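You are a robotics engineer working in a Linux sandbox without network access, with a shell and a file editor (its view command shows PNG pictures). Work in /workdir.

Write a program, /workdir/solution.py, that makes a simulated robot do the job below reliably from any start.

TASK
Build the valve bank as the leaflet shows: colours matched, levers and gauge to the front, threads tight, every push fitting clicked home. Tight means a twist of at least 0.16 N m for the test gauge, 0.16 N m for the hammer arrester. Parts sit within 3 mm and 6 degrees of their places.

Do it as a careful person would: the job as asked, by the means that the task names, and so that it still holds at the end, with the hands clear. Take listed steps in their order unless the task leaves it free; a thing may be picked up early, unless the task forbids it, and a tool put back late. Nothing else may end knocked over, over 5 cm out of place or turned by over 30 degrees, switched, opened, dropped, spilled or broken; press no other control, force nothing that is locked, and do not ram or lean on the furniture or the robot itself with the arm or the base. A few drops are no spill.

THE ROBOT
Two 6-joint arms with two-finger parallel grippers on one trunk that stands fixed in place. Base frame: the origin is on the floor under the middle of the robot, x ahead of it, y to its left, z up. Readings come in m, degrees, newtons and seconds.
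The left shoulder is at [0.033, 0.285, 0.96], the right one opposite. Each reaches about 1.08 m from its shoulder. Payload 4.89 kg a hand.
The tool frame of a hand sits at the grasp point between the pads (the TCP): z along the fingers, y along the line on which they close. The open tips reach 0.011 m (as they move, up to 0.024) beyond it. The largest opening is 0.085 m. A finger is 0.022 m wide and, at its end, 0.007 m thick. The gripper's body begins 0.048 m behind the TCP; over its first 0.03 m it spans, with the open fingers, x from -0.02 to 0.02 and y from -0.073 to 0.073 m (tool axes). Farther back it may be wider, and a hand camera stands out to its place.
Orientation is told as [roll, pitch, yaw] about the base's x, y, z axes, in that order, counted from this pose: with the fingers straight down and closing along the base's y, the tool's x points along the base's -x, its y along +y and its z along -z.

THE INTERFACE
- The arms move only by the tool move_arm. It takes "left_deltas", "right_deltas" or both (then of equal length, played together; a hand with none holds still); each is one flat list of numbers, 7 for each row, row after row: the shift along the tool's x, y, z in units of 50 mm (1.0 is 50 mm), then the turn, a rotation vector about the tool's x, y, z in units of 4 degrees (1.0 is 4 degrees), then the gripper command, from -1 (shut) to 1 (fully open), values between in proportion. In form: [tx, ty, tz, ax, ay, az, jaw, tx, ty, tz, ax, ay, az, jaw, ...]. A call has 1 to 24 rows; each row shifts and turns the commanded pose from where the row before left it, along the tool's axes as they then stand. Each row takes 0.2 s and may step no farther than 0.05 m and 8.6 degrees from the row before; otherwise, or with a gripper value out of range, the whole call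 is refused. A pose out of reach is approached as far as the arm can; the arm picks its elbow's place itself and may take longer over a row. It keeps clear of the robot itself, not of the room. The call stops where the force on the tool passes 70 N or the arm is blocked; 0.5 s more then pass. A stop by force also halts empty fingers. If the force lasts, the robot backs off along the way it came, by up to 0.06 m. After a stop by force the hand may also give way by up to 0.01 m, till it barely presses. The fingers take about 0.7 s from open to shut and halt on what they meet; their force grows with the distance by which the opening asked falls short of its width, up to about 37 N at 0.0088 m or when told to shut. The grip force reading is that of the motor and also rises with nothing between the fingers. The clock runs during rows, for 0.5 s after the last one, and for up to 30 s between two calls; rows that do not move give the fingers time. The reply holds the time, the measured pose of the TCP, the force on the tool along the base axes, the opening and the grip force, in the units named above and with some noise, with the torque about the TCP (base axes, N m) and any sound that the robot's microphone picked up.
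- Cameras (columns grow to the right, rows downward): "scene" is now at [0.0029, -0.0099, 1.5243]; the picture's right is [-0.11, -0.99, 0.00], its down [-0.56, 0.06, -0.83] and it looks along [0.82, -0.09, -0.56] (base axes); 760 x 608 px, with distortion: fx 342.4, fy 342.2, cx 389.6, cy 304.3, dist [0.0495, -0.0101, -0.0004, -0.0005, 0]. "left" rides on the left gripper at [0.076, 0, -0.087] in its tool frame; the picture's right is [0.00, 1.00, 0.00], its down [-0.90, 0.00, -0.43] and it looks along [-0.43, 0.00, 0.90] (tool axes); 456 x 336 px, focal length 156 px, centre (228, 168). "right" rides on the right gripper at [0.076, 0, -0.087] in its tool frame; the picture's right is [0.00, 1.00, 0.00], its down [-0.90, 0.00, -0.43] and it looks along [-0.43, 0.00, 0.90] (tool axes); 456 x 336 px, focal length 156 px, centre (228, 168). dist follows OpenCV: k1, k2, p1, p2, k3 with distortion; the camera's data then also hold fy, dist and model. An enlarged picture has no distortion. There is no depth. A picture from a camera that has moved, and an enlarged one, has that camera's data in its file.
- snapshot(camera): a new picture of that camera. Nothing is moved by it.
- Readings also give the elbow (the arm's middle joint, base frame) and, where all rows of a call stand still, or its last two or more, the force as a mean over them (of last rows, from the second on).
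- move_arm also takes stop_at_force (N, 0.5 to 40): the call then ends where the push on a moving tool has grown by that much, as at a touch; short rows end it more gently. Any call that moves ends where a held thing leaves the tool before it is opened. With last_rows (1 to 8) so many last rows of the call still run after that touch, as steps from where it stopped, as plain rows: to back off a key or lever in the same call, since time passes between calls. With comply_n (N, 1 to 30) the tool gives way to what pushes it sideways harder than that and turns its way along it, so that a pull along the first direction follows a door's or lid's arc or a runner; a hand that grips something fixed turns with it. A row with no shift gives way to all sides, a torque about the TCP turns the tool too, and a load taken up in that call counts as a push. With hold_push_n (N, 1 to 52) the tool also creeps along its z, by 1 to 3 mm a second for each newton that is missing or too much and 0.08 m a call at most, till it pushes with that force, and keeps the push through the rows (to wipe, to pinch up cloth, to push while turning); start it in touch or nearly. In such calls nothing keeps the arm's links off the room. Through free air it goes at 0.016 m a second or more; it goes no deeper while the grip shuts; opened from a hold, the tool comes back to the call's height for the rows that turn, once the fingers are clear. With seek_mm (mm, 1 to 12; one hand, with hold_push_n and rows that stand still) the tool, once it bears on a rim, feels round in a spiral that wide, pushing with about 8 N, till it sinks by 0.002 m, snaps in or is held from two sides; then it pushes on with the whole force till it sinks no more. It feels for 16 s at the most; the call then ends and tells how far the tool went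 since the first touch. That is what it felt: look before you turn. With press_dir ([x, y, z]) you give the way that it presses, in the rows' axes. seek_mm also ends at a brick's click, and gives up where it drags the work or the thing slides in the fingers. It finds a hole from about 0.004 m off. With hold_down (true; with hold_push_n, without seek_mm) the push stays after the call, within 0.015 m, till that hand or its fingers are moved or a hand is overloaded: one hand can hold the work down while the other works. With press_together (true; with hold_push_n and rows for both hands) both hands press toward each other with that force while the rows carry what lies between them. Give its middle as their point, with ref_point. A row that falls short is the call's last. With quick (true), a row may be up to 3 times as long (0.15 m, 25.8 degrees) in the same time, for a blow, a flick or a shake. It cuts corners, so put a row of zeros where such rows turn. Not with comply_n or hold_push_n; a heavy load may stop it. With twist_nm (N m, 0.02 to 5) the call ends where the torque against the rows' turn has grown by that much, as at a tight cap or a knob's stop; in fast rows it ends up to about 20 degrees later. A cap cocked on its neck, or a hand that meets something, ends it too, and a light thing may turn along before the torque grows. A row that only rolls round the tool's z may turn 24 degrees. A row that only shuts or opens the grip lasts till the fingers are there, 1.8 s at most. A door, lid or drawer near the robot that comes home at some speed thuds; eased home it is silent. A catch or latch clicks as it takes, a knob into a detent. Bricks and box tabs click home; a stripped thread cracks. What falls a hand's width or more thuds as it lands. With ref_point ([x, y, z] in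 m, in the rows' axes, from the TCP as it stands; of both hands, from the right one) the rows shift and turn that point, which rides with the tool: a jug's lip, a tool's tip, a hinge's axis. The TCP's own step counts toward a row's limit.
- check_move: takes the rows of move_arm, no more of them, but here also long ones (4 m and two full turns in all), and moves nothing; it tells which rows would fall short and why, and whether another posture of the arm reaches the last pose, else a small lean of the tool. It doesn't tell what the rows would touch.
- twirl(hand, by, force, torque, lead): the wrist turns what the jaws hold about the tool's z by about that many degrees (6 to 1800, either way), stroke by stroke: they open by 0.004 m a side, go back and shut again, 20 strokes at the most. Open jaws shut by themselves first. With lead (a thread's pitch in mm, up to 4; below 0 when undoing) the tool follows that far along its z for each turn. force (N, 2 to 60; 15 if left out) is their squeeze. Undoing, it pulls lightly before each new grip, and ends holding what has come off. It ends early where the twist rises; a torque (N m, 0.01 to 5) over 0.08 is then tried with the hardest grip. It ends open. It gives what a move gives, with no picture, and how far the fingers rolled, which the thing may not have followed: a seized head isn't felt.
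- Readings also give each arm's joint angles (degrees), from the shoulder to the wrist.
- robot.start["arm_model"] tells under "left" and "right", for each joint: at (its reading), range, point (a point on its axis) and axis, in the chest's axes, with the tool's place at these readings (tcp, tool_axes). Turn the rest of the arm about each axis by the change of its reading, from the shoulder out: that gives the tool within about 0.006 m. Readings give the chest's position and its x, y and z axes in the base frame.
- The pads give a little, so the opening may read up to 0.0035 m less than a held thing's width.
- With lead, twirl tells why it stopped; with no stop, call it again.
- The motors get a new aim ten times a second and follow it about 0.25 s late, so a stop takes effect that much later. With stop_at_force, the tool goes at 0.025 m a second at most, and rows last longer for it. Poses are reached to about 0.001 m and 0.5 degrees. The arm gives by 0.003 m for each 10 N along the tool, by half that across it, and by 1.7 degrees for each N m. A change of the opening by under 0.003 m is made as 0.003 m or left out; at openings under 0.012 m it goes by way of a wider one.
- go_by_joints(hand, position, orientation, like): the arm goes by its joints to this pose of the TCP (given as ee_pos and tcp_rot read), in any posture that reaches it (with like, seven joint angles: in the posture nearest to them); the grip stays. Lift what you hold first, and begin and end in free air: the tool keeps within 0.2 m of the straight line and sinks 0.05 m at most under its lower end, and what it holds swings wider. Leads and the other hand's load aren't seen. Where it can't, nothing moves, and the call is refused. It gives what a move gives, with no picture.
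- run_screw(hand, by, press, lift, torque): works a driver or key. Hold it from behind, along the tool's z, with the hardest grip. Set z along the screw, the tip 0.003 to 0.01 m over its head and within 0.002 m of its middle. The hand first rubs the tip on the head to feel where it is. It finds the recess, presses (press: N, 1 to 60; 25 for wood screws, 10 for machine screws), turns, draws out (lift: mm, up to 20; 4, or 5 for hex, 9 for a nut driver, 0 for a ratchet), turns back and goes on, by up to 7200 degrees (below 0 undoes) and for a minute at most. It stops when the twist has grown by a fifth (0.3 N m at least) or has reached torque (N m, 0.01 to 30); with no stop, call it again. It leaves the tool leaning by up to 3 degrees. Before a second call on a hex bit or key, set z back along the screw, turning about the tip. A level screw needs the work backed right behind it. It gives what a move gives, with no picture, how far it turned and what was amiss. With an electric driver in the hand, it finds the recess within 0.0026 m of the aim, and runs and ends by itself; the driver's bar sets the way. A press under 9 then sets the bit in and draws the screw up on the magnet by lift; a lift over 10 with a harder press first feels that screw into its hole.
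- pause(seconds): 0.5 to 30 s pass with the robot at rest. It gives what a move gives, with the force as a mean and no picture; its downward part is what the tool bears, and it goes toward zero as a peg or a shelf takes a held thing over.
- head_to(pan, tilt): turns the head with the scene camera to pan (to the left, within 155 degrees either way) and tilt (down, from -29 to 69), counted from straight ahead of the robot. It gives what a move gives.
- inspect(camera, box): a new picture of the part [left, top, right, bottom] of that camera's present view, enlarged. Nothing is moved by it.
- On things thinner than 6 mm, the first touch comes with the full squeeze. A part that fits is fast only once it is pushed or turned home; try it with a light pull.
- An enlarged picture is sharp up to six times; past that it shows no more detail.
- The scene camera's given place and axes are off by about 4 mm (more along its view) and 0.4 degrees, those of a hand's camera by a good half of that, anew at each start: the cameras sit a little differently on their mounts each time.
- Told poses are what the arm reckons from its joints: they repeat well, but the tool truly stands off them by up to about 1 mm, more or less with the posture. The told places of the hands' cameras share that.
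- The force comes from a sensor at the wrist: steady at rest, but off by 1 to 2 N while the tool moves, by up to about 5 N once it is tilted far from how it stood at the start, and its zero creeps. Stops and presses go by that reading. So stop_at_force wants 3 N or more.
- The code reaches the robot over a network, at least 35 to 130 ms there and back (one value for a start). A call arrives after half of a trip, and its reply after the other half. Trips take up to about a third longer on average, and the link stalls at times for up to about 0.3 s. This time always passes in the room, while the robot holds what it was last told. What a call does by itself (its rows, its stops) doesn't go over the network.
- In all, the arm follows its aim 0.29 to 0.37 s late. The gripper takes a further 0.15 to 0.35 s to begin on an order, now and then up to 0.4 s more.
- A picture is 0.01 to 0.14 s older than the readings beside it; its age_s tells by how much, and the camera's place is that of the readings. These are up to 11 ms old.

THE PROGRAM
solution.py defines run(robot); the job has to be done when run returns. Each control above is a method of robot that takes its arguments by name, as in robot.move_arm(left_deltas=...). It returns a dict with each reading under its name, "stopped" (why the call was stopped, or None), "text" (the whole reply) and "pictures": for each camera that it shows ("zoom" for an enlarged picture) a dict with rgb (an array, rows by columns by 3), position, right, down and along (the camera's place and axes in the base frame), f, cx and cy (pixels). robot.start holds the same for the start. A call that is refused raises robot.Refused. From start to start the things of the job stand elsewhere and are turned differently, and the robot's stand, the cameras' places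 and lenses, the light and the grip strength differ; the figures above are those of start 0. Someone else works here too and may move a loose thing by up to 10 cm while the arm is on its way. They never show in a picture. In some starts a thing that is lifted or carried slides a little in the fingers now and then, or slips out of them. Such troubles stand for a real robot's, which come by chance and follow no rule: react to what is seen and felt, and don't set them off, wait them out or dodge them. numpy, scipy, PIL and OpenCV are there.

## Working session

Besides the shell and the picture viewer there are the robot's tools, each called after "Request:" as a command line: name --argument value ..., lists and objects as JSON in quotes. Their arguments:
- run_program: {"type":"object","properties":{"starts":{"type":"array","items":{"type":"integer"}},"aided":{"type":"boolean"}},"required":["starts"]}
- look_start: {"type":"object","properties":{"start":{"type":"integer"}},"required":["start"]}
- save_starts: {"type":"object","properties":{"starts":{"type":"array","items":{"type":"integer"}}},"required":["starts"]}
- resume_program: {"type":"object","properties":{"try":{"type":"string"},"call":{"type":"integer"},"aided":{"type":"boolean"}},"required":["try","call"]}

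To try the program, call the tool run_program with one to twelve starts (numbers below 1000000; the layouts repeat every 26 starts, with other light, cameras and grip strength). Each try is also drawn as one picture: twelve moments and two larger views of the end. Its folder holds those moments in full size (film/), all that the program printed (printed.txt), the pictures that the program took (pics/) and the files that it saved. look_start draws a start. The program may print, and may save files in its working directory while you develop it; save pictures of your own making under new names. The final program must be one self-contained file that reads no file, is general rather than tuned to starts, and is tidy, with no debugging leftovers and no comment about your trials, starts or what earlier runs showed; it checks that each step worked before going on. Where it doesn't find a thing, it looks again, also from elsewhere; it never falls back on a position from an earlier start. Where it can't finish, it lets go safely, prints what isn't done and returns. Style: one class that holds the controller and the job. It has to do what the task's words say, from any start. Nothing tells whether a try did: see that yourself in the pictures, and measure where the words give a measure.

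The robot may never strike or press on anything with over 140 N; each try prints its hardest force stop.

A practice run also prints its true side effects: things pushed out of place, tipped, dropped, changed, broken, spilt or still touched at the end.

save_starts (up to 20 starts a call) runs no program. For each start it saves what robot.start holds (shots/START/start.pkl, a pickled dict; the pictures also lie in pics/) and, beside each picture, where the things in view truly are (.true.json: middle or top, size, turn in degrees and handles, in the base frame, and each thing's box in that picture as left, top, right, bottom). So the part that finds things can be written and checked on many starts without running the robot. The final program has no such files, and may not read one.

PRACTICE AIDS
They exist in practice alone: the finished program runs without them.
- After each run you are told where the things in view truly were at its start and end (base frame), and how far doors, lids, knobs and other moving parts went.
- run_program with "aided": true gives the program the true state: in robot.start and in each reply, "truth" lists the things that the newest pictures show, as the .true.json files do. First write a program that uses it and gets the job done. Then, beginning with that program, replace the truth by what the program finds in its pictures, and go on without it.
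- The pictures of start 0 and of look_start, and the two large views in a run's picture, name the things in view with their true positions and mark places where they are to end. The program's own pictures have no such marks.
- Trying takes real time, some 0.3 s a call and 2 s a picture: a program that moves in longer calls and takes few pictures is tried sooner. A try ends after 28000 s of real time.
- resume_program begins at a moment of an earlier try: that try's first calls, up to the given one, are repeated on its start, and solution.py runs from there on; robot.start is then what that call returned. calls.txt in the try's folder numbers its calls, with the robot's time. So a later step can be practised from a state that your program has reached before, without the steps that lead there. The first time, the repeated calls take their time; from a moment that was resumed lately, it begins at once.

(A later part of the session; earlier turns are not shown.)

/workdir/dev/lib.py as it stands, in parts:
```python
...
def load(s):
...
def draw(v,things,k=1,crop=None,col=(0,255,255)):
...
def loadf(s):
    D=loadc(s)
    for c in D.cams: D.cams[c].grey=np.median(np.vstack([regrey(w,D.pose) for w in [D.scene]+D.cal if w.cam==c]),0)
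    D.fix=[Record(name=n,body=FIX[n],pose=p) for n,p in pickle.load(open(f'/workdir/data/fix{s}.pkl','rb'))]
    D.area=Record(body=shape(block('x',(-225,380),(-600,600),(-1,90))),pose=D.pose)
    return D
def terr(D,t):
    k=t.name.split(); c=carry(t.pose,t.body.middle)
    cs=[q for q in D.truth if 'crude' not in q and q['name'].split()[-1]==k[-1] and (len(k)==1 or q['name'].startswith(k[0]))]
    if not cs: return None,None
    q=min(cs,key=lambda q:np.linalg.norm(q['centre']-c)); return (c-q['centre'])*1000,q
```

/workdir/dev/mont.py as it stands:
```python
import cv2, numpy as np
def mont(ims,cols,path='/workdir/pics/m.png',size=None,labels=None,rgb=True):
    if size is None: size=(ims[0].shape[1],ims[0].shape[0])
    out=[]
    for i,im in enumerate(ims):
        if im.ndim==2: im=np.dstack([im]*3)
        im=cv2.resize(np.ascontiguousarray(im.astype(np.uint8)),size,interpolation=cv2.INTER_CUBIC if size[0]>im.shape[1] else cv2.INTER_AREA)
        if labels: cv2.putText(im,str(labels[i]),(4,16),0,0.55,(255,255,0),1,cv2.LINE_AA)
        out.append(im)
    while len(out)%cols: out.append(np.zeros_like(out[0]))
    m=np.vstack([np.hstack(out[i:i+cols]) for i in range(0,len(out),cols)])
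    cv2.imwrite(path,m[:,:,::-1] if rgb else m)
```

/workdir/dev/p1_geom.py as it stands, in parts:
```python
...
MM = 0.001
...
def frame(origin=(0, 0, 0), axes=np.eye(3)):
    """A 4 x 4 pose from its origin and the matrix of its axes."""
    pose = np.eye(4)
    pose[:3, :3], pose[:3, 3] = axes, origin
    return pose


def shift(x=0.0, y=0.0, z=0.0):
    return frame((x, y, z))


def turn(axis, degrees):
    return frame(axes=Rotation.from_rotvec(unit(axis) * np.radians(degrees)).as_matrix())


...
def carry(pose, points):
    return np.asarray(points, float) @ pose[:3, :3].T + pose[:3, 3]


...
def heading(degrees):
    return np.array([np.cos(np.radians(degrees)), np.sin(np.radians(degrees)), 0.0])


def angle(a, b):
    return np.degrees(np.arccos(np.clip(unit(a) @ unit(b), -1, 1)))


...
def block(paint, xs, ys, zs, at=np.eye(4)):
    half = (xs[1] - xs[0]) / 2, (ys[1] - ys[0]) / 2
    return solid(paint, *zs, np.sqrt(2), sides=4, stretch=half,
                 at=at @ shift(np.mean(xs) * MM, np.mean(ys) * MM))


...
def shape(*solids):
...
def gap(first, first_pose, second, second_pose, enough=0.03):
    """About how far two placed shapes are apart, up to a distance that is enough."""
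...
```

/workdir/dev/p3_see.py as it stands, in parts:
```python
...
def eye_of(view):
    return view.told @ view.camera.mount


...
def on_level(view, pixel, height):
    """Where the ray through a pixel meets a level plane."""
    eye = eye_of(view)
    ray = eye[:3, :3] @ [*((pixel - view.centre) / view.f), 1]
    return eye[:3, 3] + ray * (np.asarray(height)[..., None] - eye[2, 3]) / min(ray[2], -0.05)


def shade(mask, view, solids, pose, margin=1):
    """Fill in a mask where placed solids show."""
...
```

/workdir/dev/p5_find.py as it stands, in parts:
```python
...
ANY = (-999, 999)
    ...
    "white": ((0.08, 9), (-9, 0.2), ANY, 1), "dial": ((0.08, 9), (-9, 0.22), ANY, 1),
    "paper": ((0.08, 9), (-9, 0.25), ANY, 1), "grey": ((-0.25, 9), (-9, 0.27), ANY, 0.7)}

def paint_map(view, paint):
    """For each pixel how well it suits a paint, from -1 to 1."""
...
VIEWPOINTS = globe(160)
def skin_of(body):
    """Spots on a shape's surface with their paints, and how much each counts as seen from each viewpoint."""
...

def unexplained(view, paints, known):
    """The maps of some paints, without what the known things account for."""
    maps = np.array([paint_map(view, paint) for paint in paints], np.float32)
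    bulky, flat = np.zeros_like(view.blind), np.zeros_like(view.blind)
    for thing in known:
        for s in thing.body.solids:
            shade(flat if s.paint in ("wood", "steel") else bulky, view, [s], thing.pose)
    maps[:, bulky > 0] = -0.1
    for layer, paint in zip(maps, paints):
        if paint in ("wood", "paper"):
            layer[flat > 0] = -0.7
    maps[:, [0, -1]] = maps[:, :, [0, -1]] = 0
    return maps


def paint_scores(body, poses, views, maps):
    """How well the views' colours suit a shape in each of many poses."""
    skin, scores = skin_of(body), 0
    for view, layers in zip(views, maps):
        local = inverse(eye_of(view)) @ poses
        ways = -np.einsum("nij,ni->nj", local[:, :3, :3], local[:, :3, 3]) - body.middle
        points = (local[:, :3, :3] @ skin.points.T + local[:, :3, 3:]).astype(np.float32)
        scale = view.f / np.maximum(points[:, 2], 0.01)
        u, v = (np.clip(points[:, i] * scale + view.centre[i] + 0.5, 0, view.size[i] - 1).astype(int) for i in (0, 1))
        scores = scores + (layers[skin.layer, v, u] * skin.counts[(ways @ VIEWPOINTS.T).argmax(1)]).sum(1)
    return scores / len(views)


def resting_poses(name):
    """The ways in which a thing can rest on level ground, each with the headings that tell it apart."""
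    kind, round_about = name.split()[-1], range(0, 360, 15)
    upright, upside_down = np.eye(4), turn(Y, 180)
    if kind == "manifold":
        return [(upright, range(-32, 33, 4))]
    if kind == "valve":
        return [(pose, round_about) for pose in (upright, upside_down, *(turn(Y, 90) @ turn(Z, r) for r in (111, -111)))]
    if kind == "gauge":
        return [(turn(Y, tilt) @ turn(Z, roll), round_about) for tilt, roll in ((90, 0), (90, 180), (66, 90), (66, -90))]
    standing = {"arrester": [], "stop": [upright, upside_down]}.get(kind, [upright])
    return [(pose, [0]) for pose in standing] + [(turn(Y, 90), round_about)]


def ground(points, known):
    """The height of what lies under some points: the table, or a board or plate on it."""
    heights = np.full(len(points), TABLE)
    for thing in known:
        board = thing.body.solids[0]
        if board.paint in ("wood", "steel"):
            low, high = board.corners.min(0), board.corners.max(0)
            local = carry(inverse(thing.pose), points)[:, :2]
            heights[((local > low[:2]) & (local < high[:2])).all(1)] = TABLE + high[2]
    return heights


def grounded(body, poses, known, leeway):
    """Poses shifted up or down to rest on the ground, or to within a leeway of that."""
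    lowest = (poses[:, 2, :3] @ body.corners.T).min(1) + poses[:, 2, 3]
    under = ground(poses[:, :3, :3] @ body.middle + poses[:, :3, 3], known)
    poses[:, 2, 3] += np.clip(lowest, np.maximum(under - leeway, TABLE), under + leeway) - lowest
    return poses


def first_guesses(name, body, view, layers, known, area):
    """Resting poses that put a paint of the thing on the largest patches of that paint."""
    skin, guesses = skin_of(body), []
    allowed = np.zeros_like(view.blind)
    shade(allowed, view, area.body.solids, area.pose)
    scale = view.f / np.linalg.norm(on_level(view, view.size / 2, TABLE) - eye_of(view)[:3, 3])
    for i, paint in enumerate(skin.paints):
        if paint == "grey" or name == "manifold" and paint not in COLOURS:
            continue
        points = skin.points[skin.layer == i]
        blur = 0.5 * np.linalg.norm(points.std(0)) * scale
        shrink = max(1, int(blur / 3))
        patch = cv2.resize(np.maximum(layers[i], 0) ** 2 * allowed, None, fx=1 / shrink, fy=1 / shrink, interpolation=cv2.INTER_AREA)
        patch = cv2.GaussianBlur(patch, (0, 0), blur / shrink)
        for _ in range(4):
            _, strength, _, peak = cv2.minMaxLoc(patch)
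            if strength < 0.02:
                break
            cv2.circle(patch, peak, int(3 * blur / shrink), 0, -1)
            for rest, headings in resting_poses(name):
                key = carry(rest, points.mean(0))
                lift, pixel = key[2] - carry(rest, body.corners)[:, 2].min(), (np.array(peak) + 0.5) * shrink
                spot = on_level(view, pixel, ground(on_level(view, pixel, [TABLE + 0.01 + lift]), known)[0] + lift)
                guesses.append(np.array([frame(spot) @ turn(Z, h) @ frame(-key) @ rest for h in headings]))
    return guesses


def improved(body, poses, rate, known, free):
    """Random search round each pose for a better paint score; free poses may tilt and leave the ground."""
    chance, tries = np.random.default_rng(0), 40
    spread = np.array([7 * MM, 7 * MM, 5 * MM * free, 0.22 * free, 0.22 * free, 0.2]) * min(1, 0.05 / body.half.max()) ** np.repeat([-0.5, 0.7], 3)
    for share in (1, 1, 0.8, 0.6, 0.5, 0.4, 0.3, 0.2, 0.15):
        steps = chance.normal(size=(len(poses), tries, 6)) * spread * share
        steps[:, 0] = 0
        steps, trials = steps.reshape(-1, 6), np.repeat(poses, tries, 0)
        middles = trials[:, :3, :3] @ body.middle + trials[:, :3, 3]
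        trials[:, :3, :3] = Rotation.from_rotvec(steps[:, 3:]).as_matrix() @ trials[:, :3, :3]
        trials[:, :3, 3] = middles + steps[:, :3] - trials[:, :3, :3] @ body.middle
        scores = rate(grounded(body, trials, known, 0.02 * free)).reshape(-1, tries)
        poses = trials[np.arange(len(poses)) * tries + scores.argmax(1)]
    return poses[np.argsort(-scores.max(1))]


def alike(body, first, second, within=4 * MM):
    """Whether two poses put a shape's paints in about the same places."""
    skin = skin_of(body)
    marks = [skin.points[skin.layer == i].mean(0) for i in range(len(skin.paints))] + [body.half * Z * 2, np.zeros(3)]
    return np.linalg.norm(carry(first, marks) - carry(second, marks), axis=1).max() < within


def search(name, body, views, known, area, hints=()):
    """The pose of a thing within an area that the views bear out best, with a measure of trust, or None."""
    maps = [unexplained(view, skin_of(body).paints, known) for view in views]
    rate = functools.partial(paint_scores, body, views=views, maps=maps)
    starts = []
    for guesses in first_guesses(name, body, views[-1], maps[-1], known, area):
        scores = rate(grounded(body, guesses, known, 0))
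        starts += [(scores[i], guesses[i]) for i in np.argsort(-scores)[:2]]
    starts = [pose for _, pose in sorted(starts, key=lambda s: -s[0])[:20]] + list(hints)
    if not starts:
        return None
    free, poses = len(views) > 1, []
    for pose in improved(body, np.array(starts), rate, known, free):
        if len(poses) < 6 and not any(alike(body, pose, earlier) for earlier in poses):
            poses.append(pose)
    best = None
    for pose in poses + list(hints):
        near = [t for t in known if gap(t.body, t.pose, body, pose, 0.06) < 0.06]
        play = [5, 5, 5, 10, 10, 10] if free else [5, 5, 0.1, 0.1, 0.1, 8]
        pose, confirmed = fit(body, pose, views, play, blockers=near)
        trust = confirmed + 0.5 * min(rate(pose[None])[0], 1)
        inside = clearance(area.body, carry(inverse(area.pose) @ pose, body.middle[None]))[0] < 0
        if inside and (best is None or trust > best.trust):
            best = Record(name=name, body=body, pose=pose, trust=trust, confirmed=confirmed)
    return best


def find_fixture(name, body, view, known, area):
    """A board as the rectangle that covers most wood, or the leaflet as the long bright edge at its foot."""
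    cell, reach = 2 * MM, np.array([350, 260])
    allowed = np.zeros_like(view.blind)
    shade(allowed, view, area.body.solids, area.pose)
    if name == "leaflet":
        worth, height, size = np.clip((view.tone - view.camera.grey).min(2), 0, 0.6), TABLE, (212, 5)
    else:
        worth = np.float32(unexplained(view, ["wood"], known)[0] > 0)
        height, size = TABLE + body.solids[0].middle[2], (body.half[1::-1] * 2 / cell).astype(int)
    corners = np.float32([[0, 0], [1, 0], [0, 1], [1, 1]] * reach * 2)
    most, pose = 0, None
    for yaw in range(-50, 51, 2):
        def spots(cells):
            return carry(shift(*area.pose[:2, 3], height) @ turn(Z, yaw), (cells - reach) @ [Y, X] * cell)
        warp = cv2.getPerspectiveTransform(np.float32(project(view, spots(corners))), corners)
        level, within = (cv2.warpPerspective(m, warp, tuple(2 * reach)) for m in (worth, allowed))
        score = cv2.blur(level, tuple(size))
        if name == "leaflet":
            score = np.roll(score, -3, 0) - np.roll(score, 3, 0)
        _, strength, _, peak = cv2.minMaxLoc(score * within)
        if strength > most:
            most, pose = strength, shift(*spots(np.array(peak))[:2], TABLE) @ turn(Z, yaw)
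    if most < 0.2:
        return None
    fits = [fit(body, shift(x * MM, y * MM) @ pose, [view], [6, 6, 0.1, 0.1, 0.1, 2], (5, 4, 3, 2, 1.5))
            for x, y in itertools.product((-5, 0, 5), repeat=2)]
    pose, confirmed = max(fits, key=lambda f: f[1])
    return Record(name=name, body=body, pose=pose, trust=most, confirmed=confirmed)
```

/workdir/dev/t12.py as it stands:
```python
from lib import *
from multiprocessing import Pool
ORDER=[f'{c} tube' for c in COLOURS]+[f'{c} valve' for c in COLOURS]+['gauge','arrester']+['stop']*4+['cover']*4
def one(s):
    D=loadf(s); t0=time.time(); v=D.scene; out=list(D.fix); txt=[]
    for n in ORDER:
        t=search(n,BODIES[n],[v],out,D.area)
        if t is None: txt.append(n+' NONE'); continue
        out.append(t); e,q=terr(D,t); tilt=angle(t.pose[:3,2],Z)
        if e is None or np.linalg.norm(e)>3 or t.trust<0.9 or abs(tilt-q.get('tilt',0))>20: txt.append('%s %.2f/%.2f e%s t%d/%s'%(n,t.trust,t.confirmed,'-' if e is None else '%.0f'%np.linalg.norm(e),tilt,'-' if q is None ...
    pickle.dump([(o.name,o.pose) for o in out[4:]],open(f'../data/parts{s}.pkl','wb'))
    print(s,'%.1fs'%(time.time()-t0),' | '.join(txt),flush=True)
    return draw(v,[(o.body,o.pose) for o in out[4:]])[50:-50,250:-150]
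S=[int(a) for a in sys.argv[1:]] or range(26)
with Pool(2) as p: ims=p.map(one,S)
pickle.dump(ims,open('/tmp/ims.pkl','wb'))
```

```bash
cd /workdir/dev; python - <<'E'
s=open('p5_find.py').read()
i=s.index('def resting_poses'); j=s.index('def ground(')
s=s[:i]+'''def resting_poses(name):
    """The ways in which a thing can rest on level ground, the usual one first, each with its headings."""
    kind, round_about = name.split()[-1], range(0, 360, 15)
    upright, upside_down = np.eye(4), turn(Y, 180)
    if kind == "manifold":
        return [(upright, range(-32, 33, 4))]
    if kind == "valve":
        return [(pose, round_about) for pose in (upright, upside_down, *(turn(Y, 90) @ turn(Z, r) for r in (111, -111)))]
    if kind == "gauge":
        return [(turn(Y, tilt) @ turn(Z, roll), round_about) for tilt, roll in ((90, 180), (90, 0), (66, 90), (66, -90))]
    standing = {"arrester": [], "stop": [upright, upside_down]}.get(kind, [upright])
    return [(pose, [0]) for pose in standing] + [(turn(Y, 90), round_about)]


'''+s[j:]
i=s.index('def first_guesses'); j=s.index('def improved(')
s=s[:i]+'''def level_mask(view, corners):
    """The pixels that show a convex patch of the table."""
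    mask = np.zeros_like(view.blind)
    shade(mask, view, [Record(corners=corners)], np.eye(4), 0)
    return mask


def paint_patches(name, body, view, layers, allowed):
    """The pixels at the largest patches of each paint of a thing, each with the middle of that paint on the thing."""
    skin = skin_of(body)
    scale = view.f / np.linalg.norm(on_level(view, view.size / 2, TABLE) - eye_of(view)[:3, 3])
    for i, paint in enumerate(skin.paints):
        if paint == "grey":
            layer = np.minimum(layers[i], paint_map(view, "white"))
        elif name == "manifold" and paint not in COLOURS:
            continue
        else:
            layer = layers[i]
        points = skin.points[skin.layer == i]
        blur = 0.4 * np.linalg.norm(points.std(0)) * scale
        shrink = max(1, int(blur / 3))
        patch = cv2.resize(np.maximum(layer, 0) ** 2 * allowed, None, fx=1 / shrink, fy=1 / shrink, interpolation=cv2.INTER_AREA)
        patch = cv2.GaussianBlur(patch, (0, 0), blur / shrink) - 0.7 * cv2.GaussianBlur(patch, (0, 0), 3 * blur / shrink)
        for _ in range(4):
            _, strength, _, peak = cv2.minMaxLoc(patch)
            if strength < 0.015:
                break
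            cv2.circle(patch, peak, int(3 * blur / shrink), 0, -1)
            yield (np.array(peak) + 0.5) * shrink, points.mean(0)


def laid_at(body, rest, headings, pixel, mark, view, known):
    """Resting poses, one for each heading, that put a mark on the shape at a pixel."""
    mark = carry(rest, mark)
    lift = mark[2] - carry(rest, body.corners)[:, 2].min()
    spot = on_level(view, pixel, ground(on_level(view, pixel, [TABLE + 0.01 + lift]), known)[0] + lift)
    return grounded(body, np.array([frame(spot) @ turn(Z, h) @ frame(-mark) @ rest for h in headings]), known, 0)


'''+s[j:]
i=s.index('def search('); j=s.index('def find_fixture(')
s=s[:i]+'''def search(name, body, views, known, area, hints=()):
    """The pose of a thing over a patch of the table that the views bear out best, with a measure of trust."""
    maps = [unexplained(view, skin_of(body).paints, known) for view in views]
    rate = functools.partial(paint_scores, body, views=views, maps=maps)
    patches = list(paint_patches(name, body, views[-1], maps[-1], level_mask(views[-1], area)))
    free, candidates = len(views) > 1, list(hints)
    for rest, headings in resting_poses(name) if patches else ():
        guesses = [laid_at(body, rest, headings, *patch, views[-1], known) for patch in patches]
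        guesses = np.vstack([poses[np.argsort(-rate(poses))[:3]] for poses in guesses])
        poses = improved(body, guesses[np.argsort(-rate(guesses))[:6]], rate, known, free)
        candidates += [pose for i, pose in enumerate(poses) if not any(alike(body, pose, p) for p in poses[:i])][:3]
    usual = resting_poses(name)[0][0][2, :3]
    outline_of_area, best = cv2.convexHull(np.float32(area[:, :2])), None
    for pose in candidates:
        near = [t for t in known if gap(t.body, t.pose, body, pose, 0.08) < 0.08]
        play = [5, 5, 5, 10, 10, 10] if free else [5, 5, 0.1, 0.1, 0.1, 8]
        pose, confirmed = fit(body, pose, views, play, blockers=near)
        overlap = -min([gap(t.body, t.pose, body, pose, 0) for t in near if t.name not in ("rack", "holder")], default=0)
        trust = (confirmed + 0.5 * min(rate(pose[None])[0], 1) - 60 * max(0, overlap - 2 * MM)
                 + (angle(pose[2, :3], usual) < 25) * (0.05 if free else 0.25))
        inside = cv2.pointPolygonTest(outline_of_area, tuple(carry(pose, body.middle)[:2]), True) > -0.015
        if inside and (best is None or trust > best.trust):
            best = Record(name=name, body=body, pose=pose, trust=trust, confirmed=confirmed)
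    return best


'''+s[j:]
s=s.replace("""    allowed = np.zeros_like(view.blind)
    shade(allowed, view, area.body.solids, area.pose)
    if name == "leaflet":""","""    allowed = level_mask(view, area)
    if name == "leaflet":""").replace("shift(*area.pose[:2, 3], height)","shift(*area.mean(0)[:2], height)")
open('p5_find.py','w').write(s)
s=open('lib.py').read()
s=s.replace("Record(body=shape(block('x',(-225,380),(-600,600),(-1,90))),pose=D.pose)","carry(D.pose,[(x,y,0) for x in (-0.197,0.42) for y in (-0.592,0.592)])")
open('lib.py','w').write(s)
E
sed -i 's/t.trust<0.9/t.trust<1.0/; s/np.linalg.norm(e)>3/np.linalg.norm(e)>4.5/' t12.py; python t12.py | sort -n
```

```text
0 5.7s red valve 0.69/0.17 e696 t0/90 | gauge 1.01/0.36 e- t89/- | arrester 1.06/0.64 e- t90/- | stop 0.91/0.68 e440 t90/0
1 4.1s red valve 0.99/0.39 e8 t0/0 | green valve 0.68/0.18 e643 t0/90 | gauge 0.88/0.33 e- t89/- | arrester 1.31/0.81 e- t90/- | stop 0.88/0.37 e541 t0/0
2 4.1s red tube 1.19/0.61 e12 t0/0 | green valve 0.96/0.38 e7 t0/0 | yellow valve 0.86/0.36 e2 t0/0 | gauge 1.16/0.60 e- t90/- | arrester 1.43/0.74 e- t90/-
3 4.0s red valve 0.94/0.41 e8 t0/0 | blue valve 0.98/0.55 e9 t89/109 | gauge 1.21/0.65 e- t90/- | arrester 1.28/0.79 e- t90/-
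4 6.4s red valve 0.72/0.50 e10 t179/0 | green valve 0.61/0.11 e367 t0/0 | gauge 1.39/0.75 e- t90/- | arrester 1.50/0.76 e- t89/- | stop 0.62/0.30 e410 t0/0
5 5.2s red tube 1.18/0.58 e11 t0/0 | blue valve 0.64/0.33 e8 t90/90 | gauge 0.54/0.21 e- t89/- | arrester 1.20/0.61 e- t90/- | stop 0.79/0.42 e123 t0/0 | cover 0.77/0.24 e112 t0/0
6 4.4s green valve 0.71/0.21 e513 t0/90 | gauge 1.28/0.66 e- t90/- | arrester 1.29/0.60 e- t90/- | stop 0.74/0.34 e432 t0/0
7 4.5s gauge 0.91/0.55 e- t89/- | arrester 1.37/0.69 e- t90/-
8 4.3s blue valve 0.93/0.43 e6 t89/90 | yellow valve 0.67/0.17 e848 t0/90 | gauge 0.92/0.35 e- t90/- | arrester 1.02/0.56 e- t89/- | stop 0.81/0.18 e460 t0/0
9 4.6s green valve 0.70/0.21 e798 t0/90 | gauge 1.21/0.65 e- t90/- | arrester 1.43/0.75 e- t90/- | stop 0.99/0.57 e534 t90/0
10 4.4s blue valve 0.74/0.24 e722 t0/90 | green valve 0.89/0.36 e5 t0/0 | yellow valve 0.67/0.15 e526 t0/0 | gauge 0.83/0.19 e- t90/- | arrester 1.19/0.75 e- t90/- | stop 0.74/0.31 e467 t0/0 | stop 0.73/0.29 e436 t90/0
11 4.8s blue valve 0.93/0.68 e1 t89/90 | green valve 0.91/0.37 e8 t0/0 | gauge 1.05/0.52 e- t90/- | arrester 1.33/0.74 e- t90/-
12 4.2s red tube 1.13/0.57 e5 t0/0 | gauge 0.89/0.45 e- t89/- | arrester 1.26/0.74 e- t90/-
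13 3.7s red valve 0.98/0.60 e0 t90/90 | gauge 0.96/0.65 e- t90/- | arrester 1.28/0.65 e- t90/-
14 3.9s red valve 1.01/0.48 e10 t0/0 | green valve 0.61/0.14 e832 t0/0 | gauge 1.26/0.78 e- t90/- | arrester 1.42/0.75 e- t90/- | stop 0.67/0.35 e549 t0/0
15 3.9s red valve 0.64/0.14 e640 t0/90 | yellow valve 0.99/0.42 e4 t0/0 | gauge 1.21/0.69 e- t90/- | arrester 1.48/0.79 e- t90/- | stop 0.73/0.35 e636 t0/0
16 4.1s red valve 1.01/0.51 e8 t0/0 | blue valve 0.88/0.64 e5 t89/90 | green valve 0.65/0.17 e527 t0/90 | gauge 1.07/0.77 e- t89/- | arrester 1.44/0.77 e- t90/- | stop 0.75/0.38 e529 t90/0
17 3.8s gauge 1.26/0.71 e- t89/- | arrester 1.40/0.73 e- t90/-
18 4.2s gauge 0.94/0.31 e- t90/- | arrester 1.41/0.71 e- t89/-
19 3.9s gauge 1.06/0.66 e- t89/- | arrester 1.24/0.61 e- t90/-
20 4.3s red valve 1.00/0.53 e6 t0/0 | green valve 0.69/0.21 e853 t0/0 | gauge 1.22/0.74 e- t90/- | arrester 1.28/0.71 e- t89/- | stop 0.62/0.28 e571 t0/0
21 4.4s red tube 1.10/0.58 e10 t0/0 | gauge 1.13/0.66 e- t90/- | arrester 1.35/0.67 e- t90/-
22 4.3s red tube 1.17/0.61 e13 t0/0 | blue tube 1.16/0.57 e13 t0/0 | red valve 1.04/0.80 e140 t89/90 | blue valve 0.67/0.19 e780 t0/90 | gauge 0.86/0.64 e- t66/- | arrester 1.34/0.69 e- t90/- | stop 0.78/0.37 e514 t0/0
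23 3.6s red valve 0.72/0.41 e2 t89/90 | blue valve 0.68/0.21 e458 t0/90 | gauge 0.89/0.24 e- t89/- | arrester 1.33/0.75 e- t90/- | stop 0.59/0.09 e465 t0/0
24 4.1s blue valve 0.90/0.40 e11 t90/109 | gauge 0.83/0.24 e- t90/- | arrester 1.19/0.56 e- t90/- | cover 0.82/0.18 e14 t0/0
25 4.0s red tube 1.03/0.51 e14 t0/0 | blue tube 1.04/0.56 e13 t0/0 | red valve 1.00/0.51 e9 t0/0 | blue valve 0.78/0.45 e3 t89/90 | green valve 0.65/0.14 e497 t0/0 | gauge 1.35/0.72 e- t89/- | arrester 1.26/0.77 e- t90/- | stop 0.62/0.24 e539 t0/0
```

```bash
cd /workdir/dev; python - <<'E'
s=open('p5_find.py').read()
i=s.index('def unexplained'); j=s.index('def paint_scores(')
s=s[:i]+'''def unexplained(view, paints, known):
    """The maps of some paints. Bare ground speaks against a paint; another thing, which may hide it, hardly does."""
    taken, boards = np.zeros_like(view.blind), np.zeros_like(view.blind)
    for thing in known:
        for s in thing.body.solids:
            if s.paint != "steel":
                shade(boards if s.paint == "wood" else taken, view, [s], thing.pose)
    bare = np.where(boards, paint_map(view, "wood"), paint_map(view, "table")) > 0
    maps = np.array([paint_map(view, paint) for paint in paints], np.float32)
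    maps = np.where(bare, np.minimum(maps, 0), np.maximum(maps, -0.25))
    maps[:, taken > 0] = -0.05
    maps[:, [0, -1]] = maps[:, :, [0, -1]] = 0
    return maps


'''+s[j:]
s=s.replace('''    "paper": ((0.08, 9), (-9, 0.25), ANY, 1), "grey": ((-0.25, 9), (-9, 0.27), ANY, 0.7)}''','''    "table": ((-0.15, 0.12), (-9, 0.15), ANY, 0), "grey": ((-0.6, 9), (-9, 0.27), ANY, 0.7)}''')
s=s.replace("""    free, candidates = len(views) > 1, list(hints)""","""    free, candidates = len(views) > 1, list(hints)""")
s=s.replace("""    for pose in candidates:
        near""","""    for pose, reaches in itertools.product(candidates, ((3, 2, 1.3, 0.8), (9, 7, 5, 3, 2, 1.3, 0.8))):
        near""").replace("fit(body, pose, views, play, blockers=near)","fit(body, pose, views, play, reaches, near)")
s=s.replace("(0.05 if free else 0.25)","(0.05 if free else 0.12)").replace("for p in poses[:i])][:3]","for p in poses[:i])][:4]")
open('p5_find.py','w').write(s)
E
sed -i 's/t.trust<1.0/t.trust<0.8/' t12.py; python t12.py | sort -n
```

```text
0 8.6s red valve 0.79/0.54 e1 t89/90 | gauge 0.95/0.42 e- t90/- | arrester 1.13/0.73 e- t90/-
1 7.4s gauge 0.81/0.46 e- t66/- | arrester 1.22/0.83 e- t90/-
2 8.4s gauge 1.03/0.60 e- t90/- | arrester 1.31/0.73 e- t90/-
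3 6.8s blue valve 1.03/0.55 e8 t89/109 | gauge 1.07/0.65 e- t90/- | arrester 1.17/0.78 e- t90/-
4 7.8s gauge 1.28/0.76 e- t90/- | arrester 1.38/0.76 e- t89/-
5 8.3s gauge 0.60/0.40 e- t90/- | arrester 0.41/0.31 e- t89/-
6 8.0s green valve 0.69/0.43 e423 t0/90 | gauge 1.17/0.66 e- t90/- | arrester 1.18/0.62 e- t90/- | stop 0.63/0.32 e424 t0/0
7 9.3s gauge 0.85/0.62 e- t89/- | arrester 1.26/0.68 e- t90/-
8 7.9s gauge 0.83/0.36 e- t90/- | arrester 0.92/0.57 e- t89/-
9 7.7s gauge 1.00/0.59 e- t89/- | arrester 1.33/0.75 e- t90/-
10 7.5s yellow valve 0.69/0.36 e738 t0/0 | gauge 0.73/0.25 e- t89/- | arrester 1.08/0.74 e- t90/- | stop 0.79/0.50 e467 t0/0
11 8.0s gauge 0.96/0.69 e- t90/- | arrester 1.23/0.74 e- t90/-
12 8.7s gauge 0.83/0.52 e- t89/- | arrester 1.16/0.74 e- t90/-
13 7.3s yellow tube 1.27/0.85 e91 t90/0 | gauge 0.96/0.76 e- t90/- | arrester 1.20/0.65 e- t90/-
14 7.0s gauge 1.14/0.78 e- t90/- | arrester 1.32/0.75 e- t90/-
15 7.3s gauge 1.10/0.70 e- t90/- | arrester 1.37/0.79 e- t90/-
16 7.8s gauge 1.02/0.75 e- t90/- | arrester 1.34/0.77 e- t90/-
17 7.3s gauge 1.14/0.72 e- t89/- | arrester 1.29/0.73 e- t90/-
18 8.3s gauge 1.18/0.69 e- t89/- | arrester 1.31/0.72 e- t89/-
19 7.4s gauge 0.96/0.66 e- t89/- | arrester 1.14/0.61 e- t90/-
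20 7.5s gauge 1.11/0.74 e- t90/- | arrester 1.18/0.72 e- t89/-
21 7.3s gauge 1.15/0.80 e- t90/- | arrester 1.24/0.67 e- t90/-
22 7.8s red valve 1.10/0.81 e140 t89/90 | blue valve 0.63/0.35 e540 t0/90 | gauge 0.81/0.59 e- t66/- | arrester 1.23/0.69 e- t90/- | stop 0.79/0.59 e515 t90/0
23 7.3s red valve 1.12/0.87 e102 t89/90 | blue valve 0.69/0.48 e104 t90/90 | gauge 1.09/0.60 e- t90/- | arrester 1.21/0.75 e- t90/-
24 7.1s blue valve 0.99/0.53 e12 t90/109 | gauge 0.83/0.36 e- t89/- | arrester 1.07/0.56 e- t90/- | cover 0.71/0.20 e14 t0/0
25 6.4s gauge 1.24/0.73 e- t89/- | arrester 1.14/0.77 e- t90/-
```

```bash
cd /workdir/dev; python - <<'E'
s=open('p5_find.py').read()
s=s.replace('''def paint_scores(body, poses, views, maps):
    """How well the views' colours suit a shape in each of many poses."""''','''def paint_scores(body, poses, views, maps, worth=1):
    """How well the views' colours suit a shape in each of many poses."""''')
s=s.replace("* skin.counts[(ways @ VIEWPOINTS.T).argmax(1)]).sum(1)","* worth * skin.counts[(ways @ VIEWPOINTS.T).argmax(1)]).sum(1)")
s=s.replace("""        inside = cv2""","""        if name.endswith("valve"):
            trust -= np.clip(0.4 - 5 * rate(pose[None], worth=skin.paints[skin.layer] != "grey")[0], 0, 0.5)
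        inside = cv2""").replace("""    maps = [unexplained(view, skin_of(body).paints, known) for view in views]
""","""    skin = skin_of(body)
    maps = [unexplained(view, skin.paints, known) for view in views]
""")
s=s.replace('''def find_fixture(''','''def find_parts(names, views, known, area, hints=()):
    """Parts over a patch of the table, the surest first, so that each bit of a view speaks for one part only."""
    names, found, best = list(names), [], {}
    while names:
        for name in set(names) - set(best):
            best[name] = search(name, BODIES[name], views, known + found, area, [t.pose for t in hints if t.name == name])
        part = max(filter(None, best.values()), key=lambda t: t.trust, default=None)
        if part is None or part.trust < 0.5:
            break
        found.append(part)
        names.remove(part.name)
        best = {name: t for name, t in best.items()
                if name != part.name and not (t and np.linalg.norm(middle_of(t) - middle_of(part)) < 0.1)}
    return found


def middle_of(thing):
    return carry(thing.pose, thing.body.middle)


def find_fixture(''')
open('p5_find.py','w').write(s)
s=open('t12.py').read()
s=s.replace("""    for n in ORDER:
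        t=search(n,BODIES[n],[v],out,D.area)
        if t is None: txt.append(n+' NONE'); continue
""","""    F=find_parts(ORDER,[v],D.fix,D.area); miss=list(ORDER); [miss.remove(t.name) for t in F]; txt+=['MISSING %s'%miss]*bool(miss)
    for t in F:
        n=t.name
""").replace("if e is None or np.linalg.norm(e)>4.5 or t.trust<0.8 or abs(tilt-q.get('tilt',0))>20","if t.trust<0.8 or e is not None and (np.linalg.norm(e)>4.5 or abs(tilt-q.get('tilt',0))>20)")
open('t12.py','w').write(s)
E
python t12.py | sort -n
```

```text
0 12.2s 
1 10.5s 
2 11.3s 
3 9.0s blue valve 1.03/0.54 e8 t89/109
4 10.5s 
5 13.6s MISSING ['blue valve'] | stop 0.76/0.25 e551 t0/0 | gauge 0.63/0.54 e- t66/-
6 9.3s MISSING ['green valve']
7 12.1s 
8 10.4s 
9 14.9s green valve 0.53/0.82 e1 t89/90
10 11.6s MISSING ['yellow valve'] | gauge 0.73/0.25 e- t89/-
11 11.3s blue valve 0.72/0.83 e1 t89/90
12 11.0s 
13 11.7s yellow tube 1.27/0.85 e91 t90/0
14 10.0s 
15 10.5s 
16 11.4s blue valve 0.82/0.55 e6 t89/90
17 10.1s 
18 14.9s 
19 10.6s stop 1.03/0.71 e4 t179/0
20 11.9s 
21 11.7s 
22 13.2s blue valve 0.70/0.80 e2 t89/90
23 16.4s blue valve 0.64/0.88 e1 t89/90
24 11.2s blue valve 1.00/0.54 e12 t90/109 | cover 0.71/0.20 e14 t0/0
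25 11.8s 
```

```bash
cd /workdir/dev; cat > t15.py <<'E'
from lib import *
from multiprocessing import Pool
ORDER=[f'{c} tube' for c in COLOURS]+[f'{c} valve' for c in COLOURS]+['gauge','arrester']+['stop']*4+['cover']*4
def one(s):
    D=loadf(s); parts=[Record(name=n,body=BODIES[n],pose=p) for n,p in pickle.load(open(f'../data/parts{s}.pkl','rb'))]
    groups={}; ims=[]; res=[]
    for v in D.looks: groups.setdefault((v.name,tuple(v.at)),[]).append(v)
    for (name,at),vs in groups.items():
        if len(vs)<2: continue
        t0=time.time(); at=np.array(at); area=at*[1,1,0]+Z*TABLE+0.06*np.array([heading(a) for a in range(0,360,45)])
        near=[t for t in parts if np.linalg.norm((middle_of(t)-at)[:2])<0.06]; far=[t for t in parts if not any(t is q for q in near)]
        names=list(ORDER); [names.remove(t.name) for t in far]
        F=find_parts(names,vs,D.fix+far,area,near); txt=[]
        for t in F:
            e,q=terr(D,t); tilt=angle(t.pose[:3,2],Z)
            txt.append('%s %.2f/%.2f e%s t%d/%s'%(t.name,t.trust,t.confirmed,'-' if e is None else '%.1f'%np.linalg.norm(e),tilt,'-' if q is None else q.get('tilt')))
        lost=[t.name for t in near if t.name not in [f.name for f in F]]
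        print(s,name[:5],'%.1fs'%(time.time()-t0),' | '.join(txt),'LOST %s'%lost if lost else '',flush=True)
        ims.append((f'{s} {name}',[draw(v,[(t.body,t.pose) for t in F]) for v in vs])); res.append((name,at,[(t.name,t.pose,t.trust) for t in F]))
    pickle.dump(res,open(f'../data/close{s}.pkl','wb'))
    return ims
S=[int(a) for a in sys.argv[1:]] or range(26)
with Pool(2) as p: ims=sum(p.map(one,S),[])
pickle.dump(ims,open('/tmp/ims.pkl','wb'))
E
python t15.py | sort -k2,2 -k1,1n | cut -c1-170
```

```text
1 blue  1.3s blue valve 1.27/0.80 e0.5 t90/90 
3 blue  1.5s blue valve 1.18/0.78 e1.4 t108/109 
4 blue  2.0s blue valve 1.19/0.69 e0.9 t89/90 
5 blue  1.9s blue valve 1.16/0.72 e0.2 t90/90 LOST ['stop']
6 blue  2.4s blue valve 1.28/0.81 e1.0 t89/90 
8 blue  1.6s blue valve 1.22/0.74 e1.7 t90/90 
10 blue  2.8s blue valve 1.25/0.80 e0.9 t90/90 
11 blue  1.8s blue valve 1.23/0.73 e1.5 t89/90 
12 blue  1.9s blue valve 1.29/0.81 e0.4 t89/90 
13 blue  1.0s blue valve 1.21/0.75 e0.8 t89/90 
14 blue  1.4s blue valve 1.26/0.79 e0.9 t89/90 
15 blue  1.5s blue valve 1.22/0.72 e1.2 t89/90 
16 blue  1.6s blue valve 1.26/0.83 e0.7 t89/90 
19 blue  1.5s blue valve 1.17/0.70 e1.2 t90/90 
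20 blue  1.7s blue valve 1.21/0.76 e0.8 t89/90 
21 blue  1.4s blue valve 1.23/0.73 e1.0 t89/90 
22 blue  2.2s blue valve 1.30/0.82 e1.7 t89/90 
23 blue  4.4s blue valve 1.31/0.82 e0.7 t89/90 | yellow valve 1.07/0.73 e0.6 t0/0 
24 blue  1.6s blue valve 1.22/0.75 e0.8 t108/109 
25 blue  1.7s blue valve 1.28/0.79 e0.9 t89/90 
1 green 1.5s green valve 1.31/0.81 e1.0 t89/90 
3 green 4.4s green valve 1.11/0.71 e1.1 t89/90 | red valve 0.99/0.71 e0.9 t0/0 
6 green 4.4s red valve 1.10/0.70 e1.2 t0/0 | green valve 1.10/0.78 e0.9 t90/90 
9 green 5.1s green valve 1.25/0.75 e1.3 t89/90 | red valve 1.09/0.75 e1.2 t0/0 
15 green 1.8s green valve 1.23/0.73 e1.0 t89/90 
16 green 1.4s green valve 1.30/0.81 e1.3 t90/90 
0 hamme 0.0s  
1 hamme 0.5s arrester 1.16/0.63 e- t90/- 
2 hamme 0.3s arrester 1.18/0.66 e- t90/- 
3 hamme 0.0s  
4 hamme 0.5s arrester 1.23/0.68 e- t89/- 
5 hamme 0.5s arrester 1.18/0.64 e- t90/- 
6 hamme 2.0s arrester 1.25/0.70 e- t90/- 
7 hamme 0.4s arrester 1.24/0.70 e- t90/- 
8 hamme 1.5s cover 1.32/0.84 e1.2 t0/0 | arrester 1.16/0.73 e- t85/- 
9 hamme 0.4s arrester 1.16/0.67 e- t89/- 
10 hamme 3.6s arrester 1.22/0.69 e- t91/- 
11 hamme 0.3s arrester 1.14/0.60 e- t90/- 
12 hamme 0.6s arrester 1.24/0.72 e- t91/- 
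13 hamme 1.3s cover 1.34/0.79 e1.3 t0/0 | arrester 1.10/0.61 e- t91/- 
14 hamme 0.4s arrester 1.19/0.66 e- t90/- 
15 hamme 0.4s arrester 1.12/0.65 e- t89/- 
16 hamme 0.4s arrester 1.21/0.68 e- t89/- 
17 hamme 0.0s  
18 hamme 1.1s cover 1.26/0.82 e1.3 t1/0 | arrester 1.17/0.66 e- t89/- 
19 hamme 0.6s arrester 1.11/0.63 e- t90/- 
20 hamme 0.3s arrester 1.21/0.70 e- t90/- 
21 hamme 0.5s arrester 1.18/0.66 e- t90/- 
22 hamme 0.4s arrester 1.22/0.68 e- t90/- 
23 hamme 0.5s arrester 1.23/0.71 e- t90/- 
24 hamme 1.4s arrester 1.27/0.72 e- t91/- LOST ['cover']
25 hamme 0.6s arrester 0.97/0.62 e- t91/- 
0 red h 4.8s red valve 1.30/0.80 e0.7 t89/90 | yellow valve 1.07/0.78 e1.0 t0/0 
13 red h 1.5s red valve 1.22/0.73 e1.4 t90/90 
15 red h 5.6s red valve 1.21/0.71 e0.2 t90/90 | yellow valve 1.05/0.76 e1.1 t0/0 
22 red h 5.7s red valve 1.26/0.78 e1.4 t90/90 | yellow valve 1.11/0.82 e0.9 t0/0 
23 red h 1.9s red valve 1.31/0.81 e1.0 t90/90 
0 test  1.4s gauge 1.03/0.67 e- t86/- 
1 test  1.8s gauge 1.00/0.64 e- t73/- 
2 test  1.2s gauge 1.07/0.67 e- t90/- 
3 test  1.3s gauge 1.18/0.76 e- t90/- 
4 test  1.3s gauge 1.21/0.68 e- t91/- 
5 test  3.4s cover 1.41/0.86 e1.2 t0/0 LOST ['gauge']
6 test  4.4s gauge 1.13/0.68 e- t90/- 
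7 test  1.5s gauge 1.17/0.67 e- t90/- 
8 test  3.5s stop 1.27/0.89 e1.8 t0/0 | gauge 1.13/0.68 e- t110/- 
9 test  1.8s gauge 1.16/0.67 e- t91/- 
10 test  4.6s cover 1.36/0.84 e1.4 t0/0 | gauge 1.16/0.64 e- t109/- 
11 test  0.0s  
12 test  4.5s arrester 1.17/0.69 e- t90/- | gauge 1.01/0.52 e- t95/- 
13 test  0.0s  
14 test  1.6s gauge 1.09/0.58 e- t89/- 
15 test  1.5s gauge 1.17/0.73 e- t90/- 
16 test  1.5s gauge 1.18/0.67 e- t90/- 
17 test  1.3s gauge 1.01/0.63 e- t90/- 
18 test  1.6s gauge 1.14/0.65 e- t90/- 
19 test  1.7s gauge 1.07/0.57 e- t91/- 
20 test  0.0s  
21 test  1.6s gauge 1.10/0.65 e- t89/- 
22 test  3.9s stop 1.23/0.84 e0.2 t0/0 | gauge 0.88/0.65 e- t76/- 
23 test  0.0s  
24 test  1.9s gauge 1.03/0.60 e- t109/- 
25 test  1.4s gauge 1.14/0.62 e- t89/- 
6 yello 3.6s yellow valve 1.21/0.72 e0.7 t89/90 
7 yello 3.8s yellow valve 1.23/0.74 e1.0 t89/90 | blue valve 1.05/0.81 e1.1 t0/0 
8 yello 4.6s yellow valve 1.21/0.75 e1.6 t89/90 | red valve 1.10/0.69 e1.1 t0/0 
```

```bash
cd /workdir/dev; cat > t16.py <<'E'
from lib import *
ims=pickle.load(open('/tmp/ims.pkl','rb'))
sel=[(n,i) for n,i in ims if ('test' in n and int(n.split()[0]) in (0,1,5,8,10,12,22,24)) or ('hamm' in n and int(n.split()[0]) in (8,24))]
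mont([x[20:-20,50:-50] for n,i in sel for x in i],5,labels=[n[:8] for n,i in sel for x in i])
E
python t16.py
```

```text
(no output)
```

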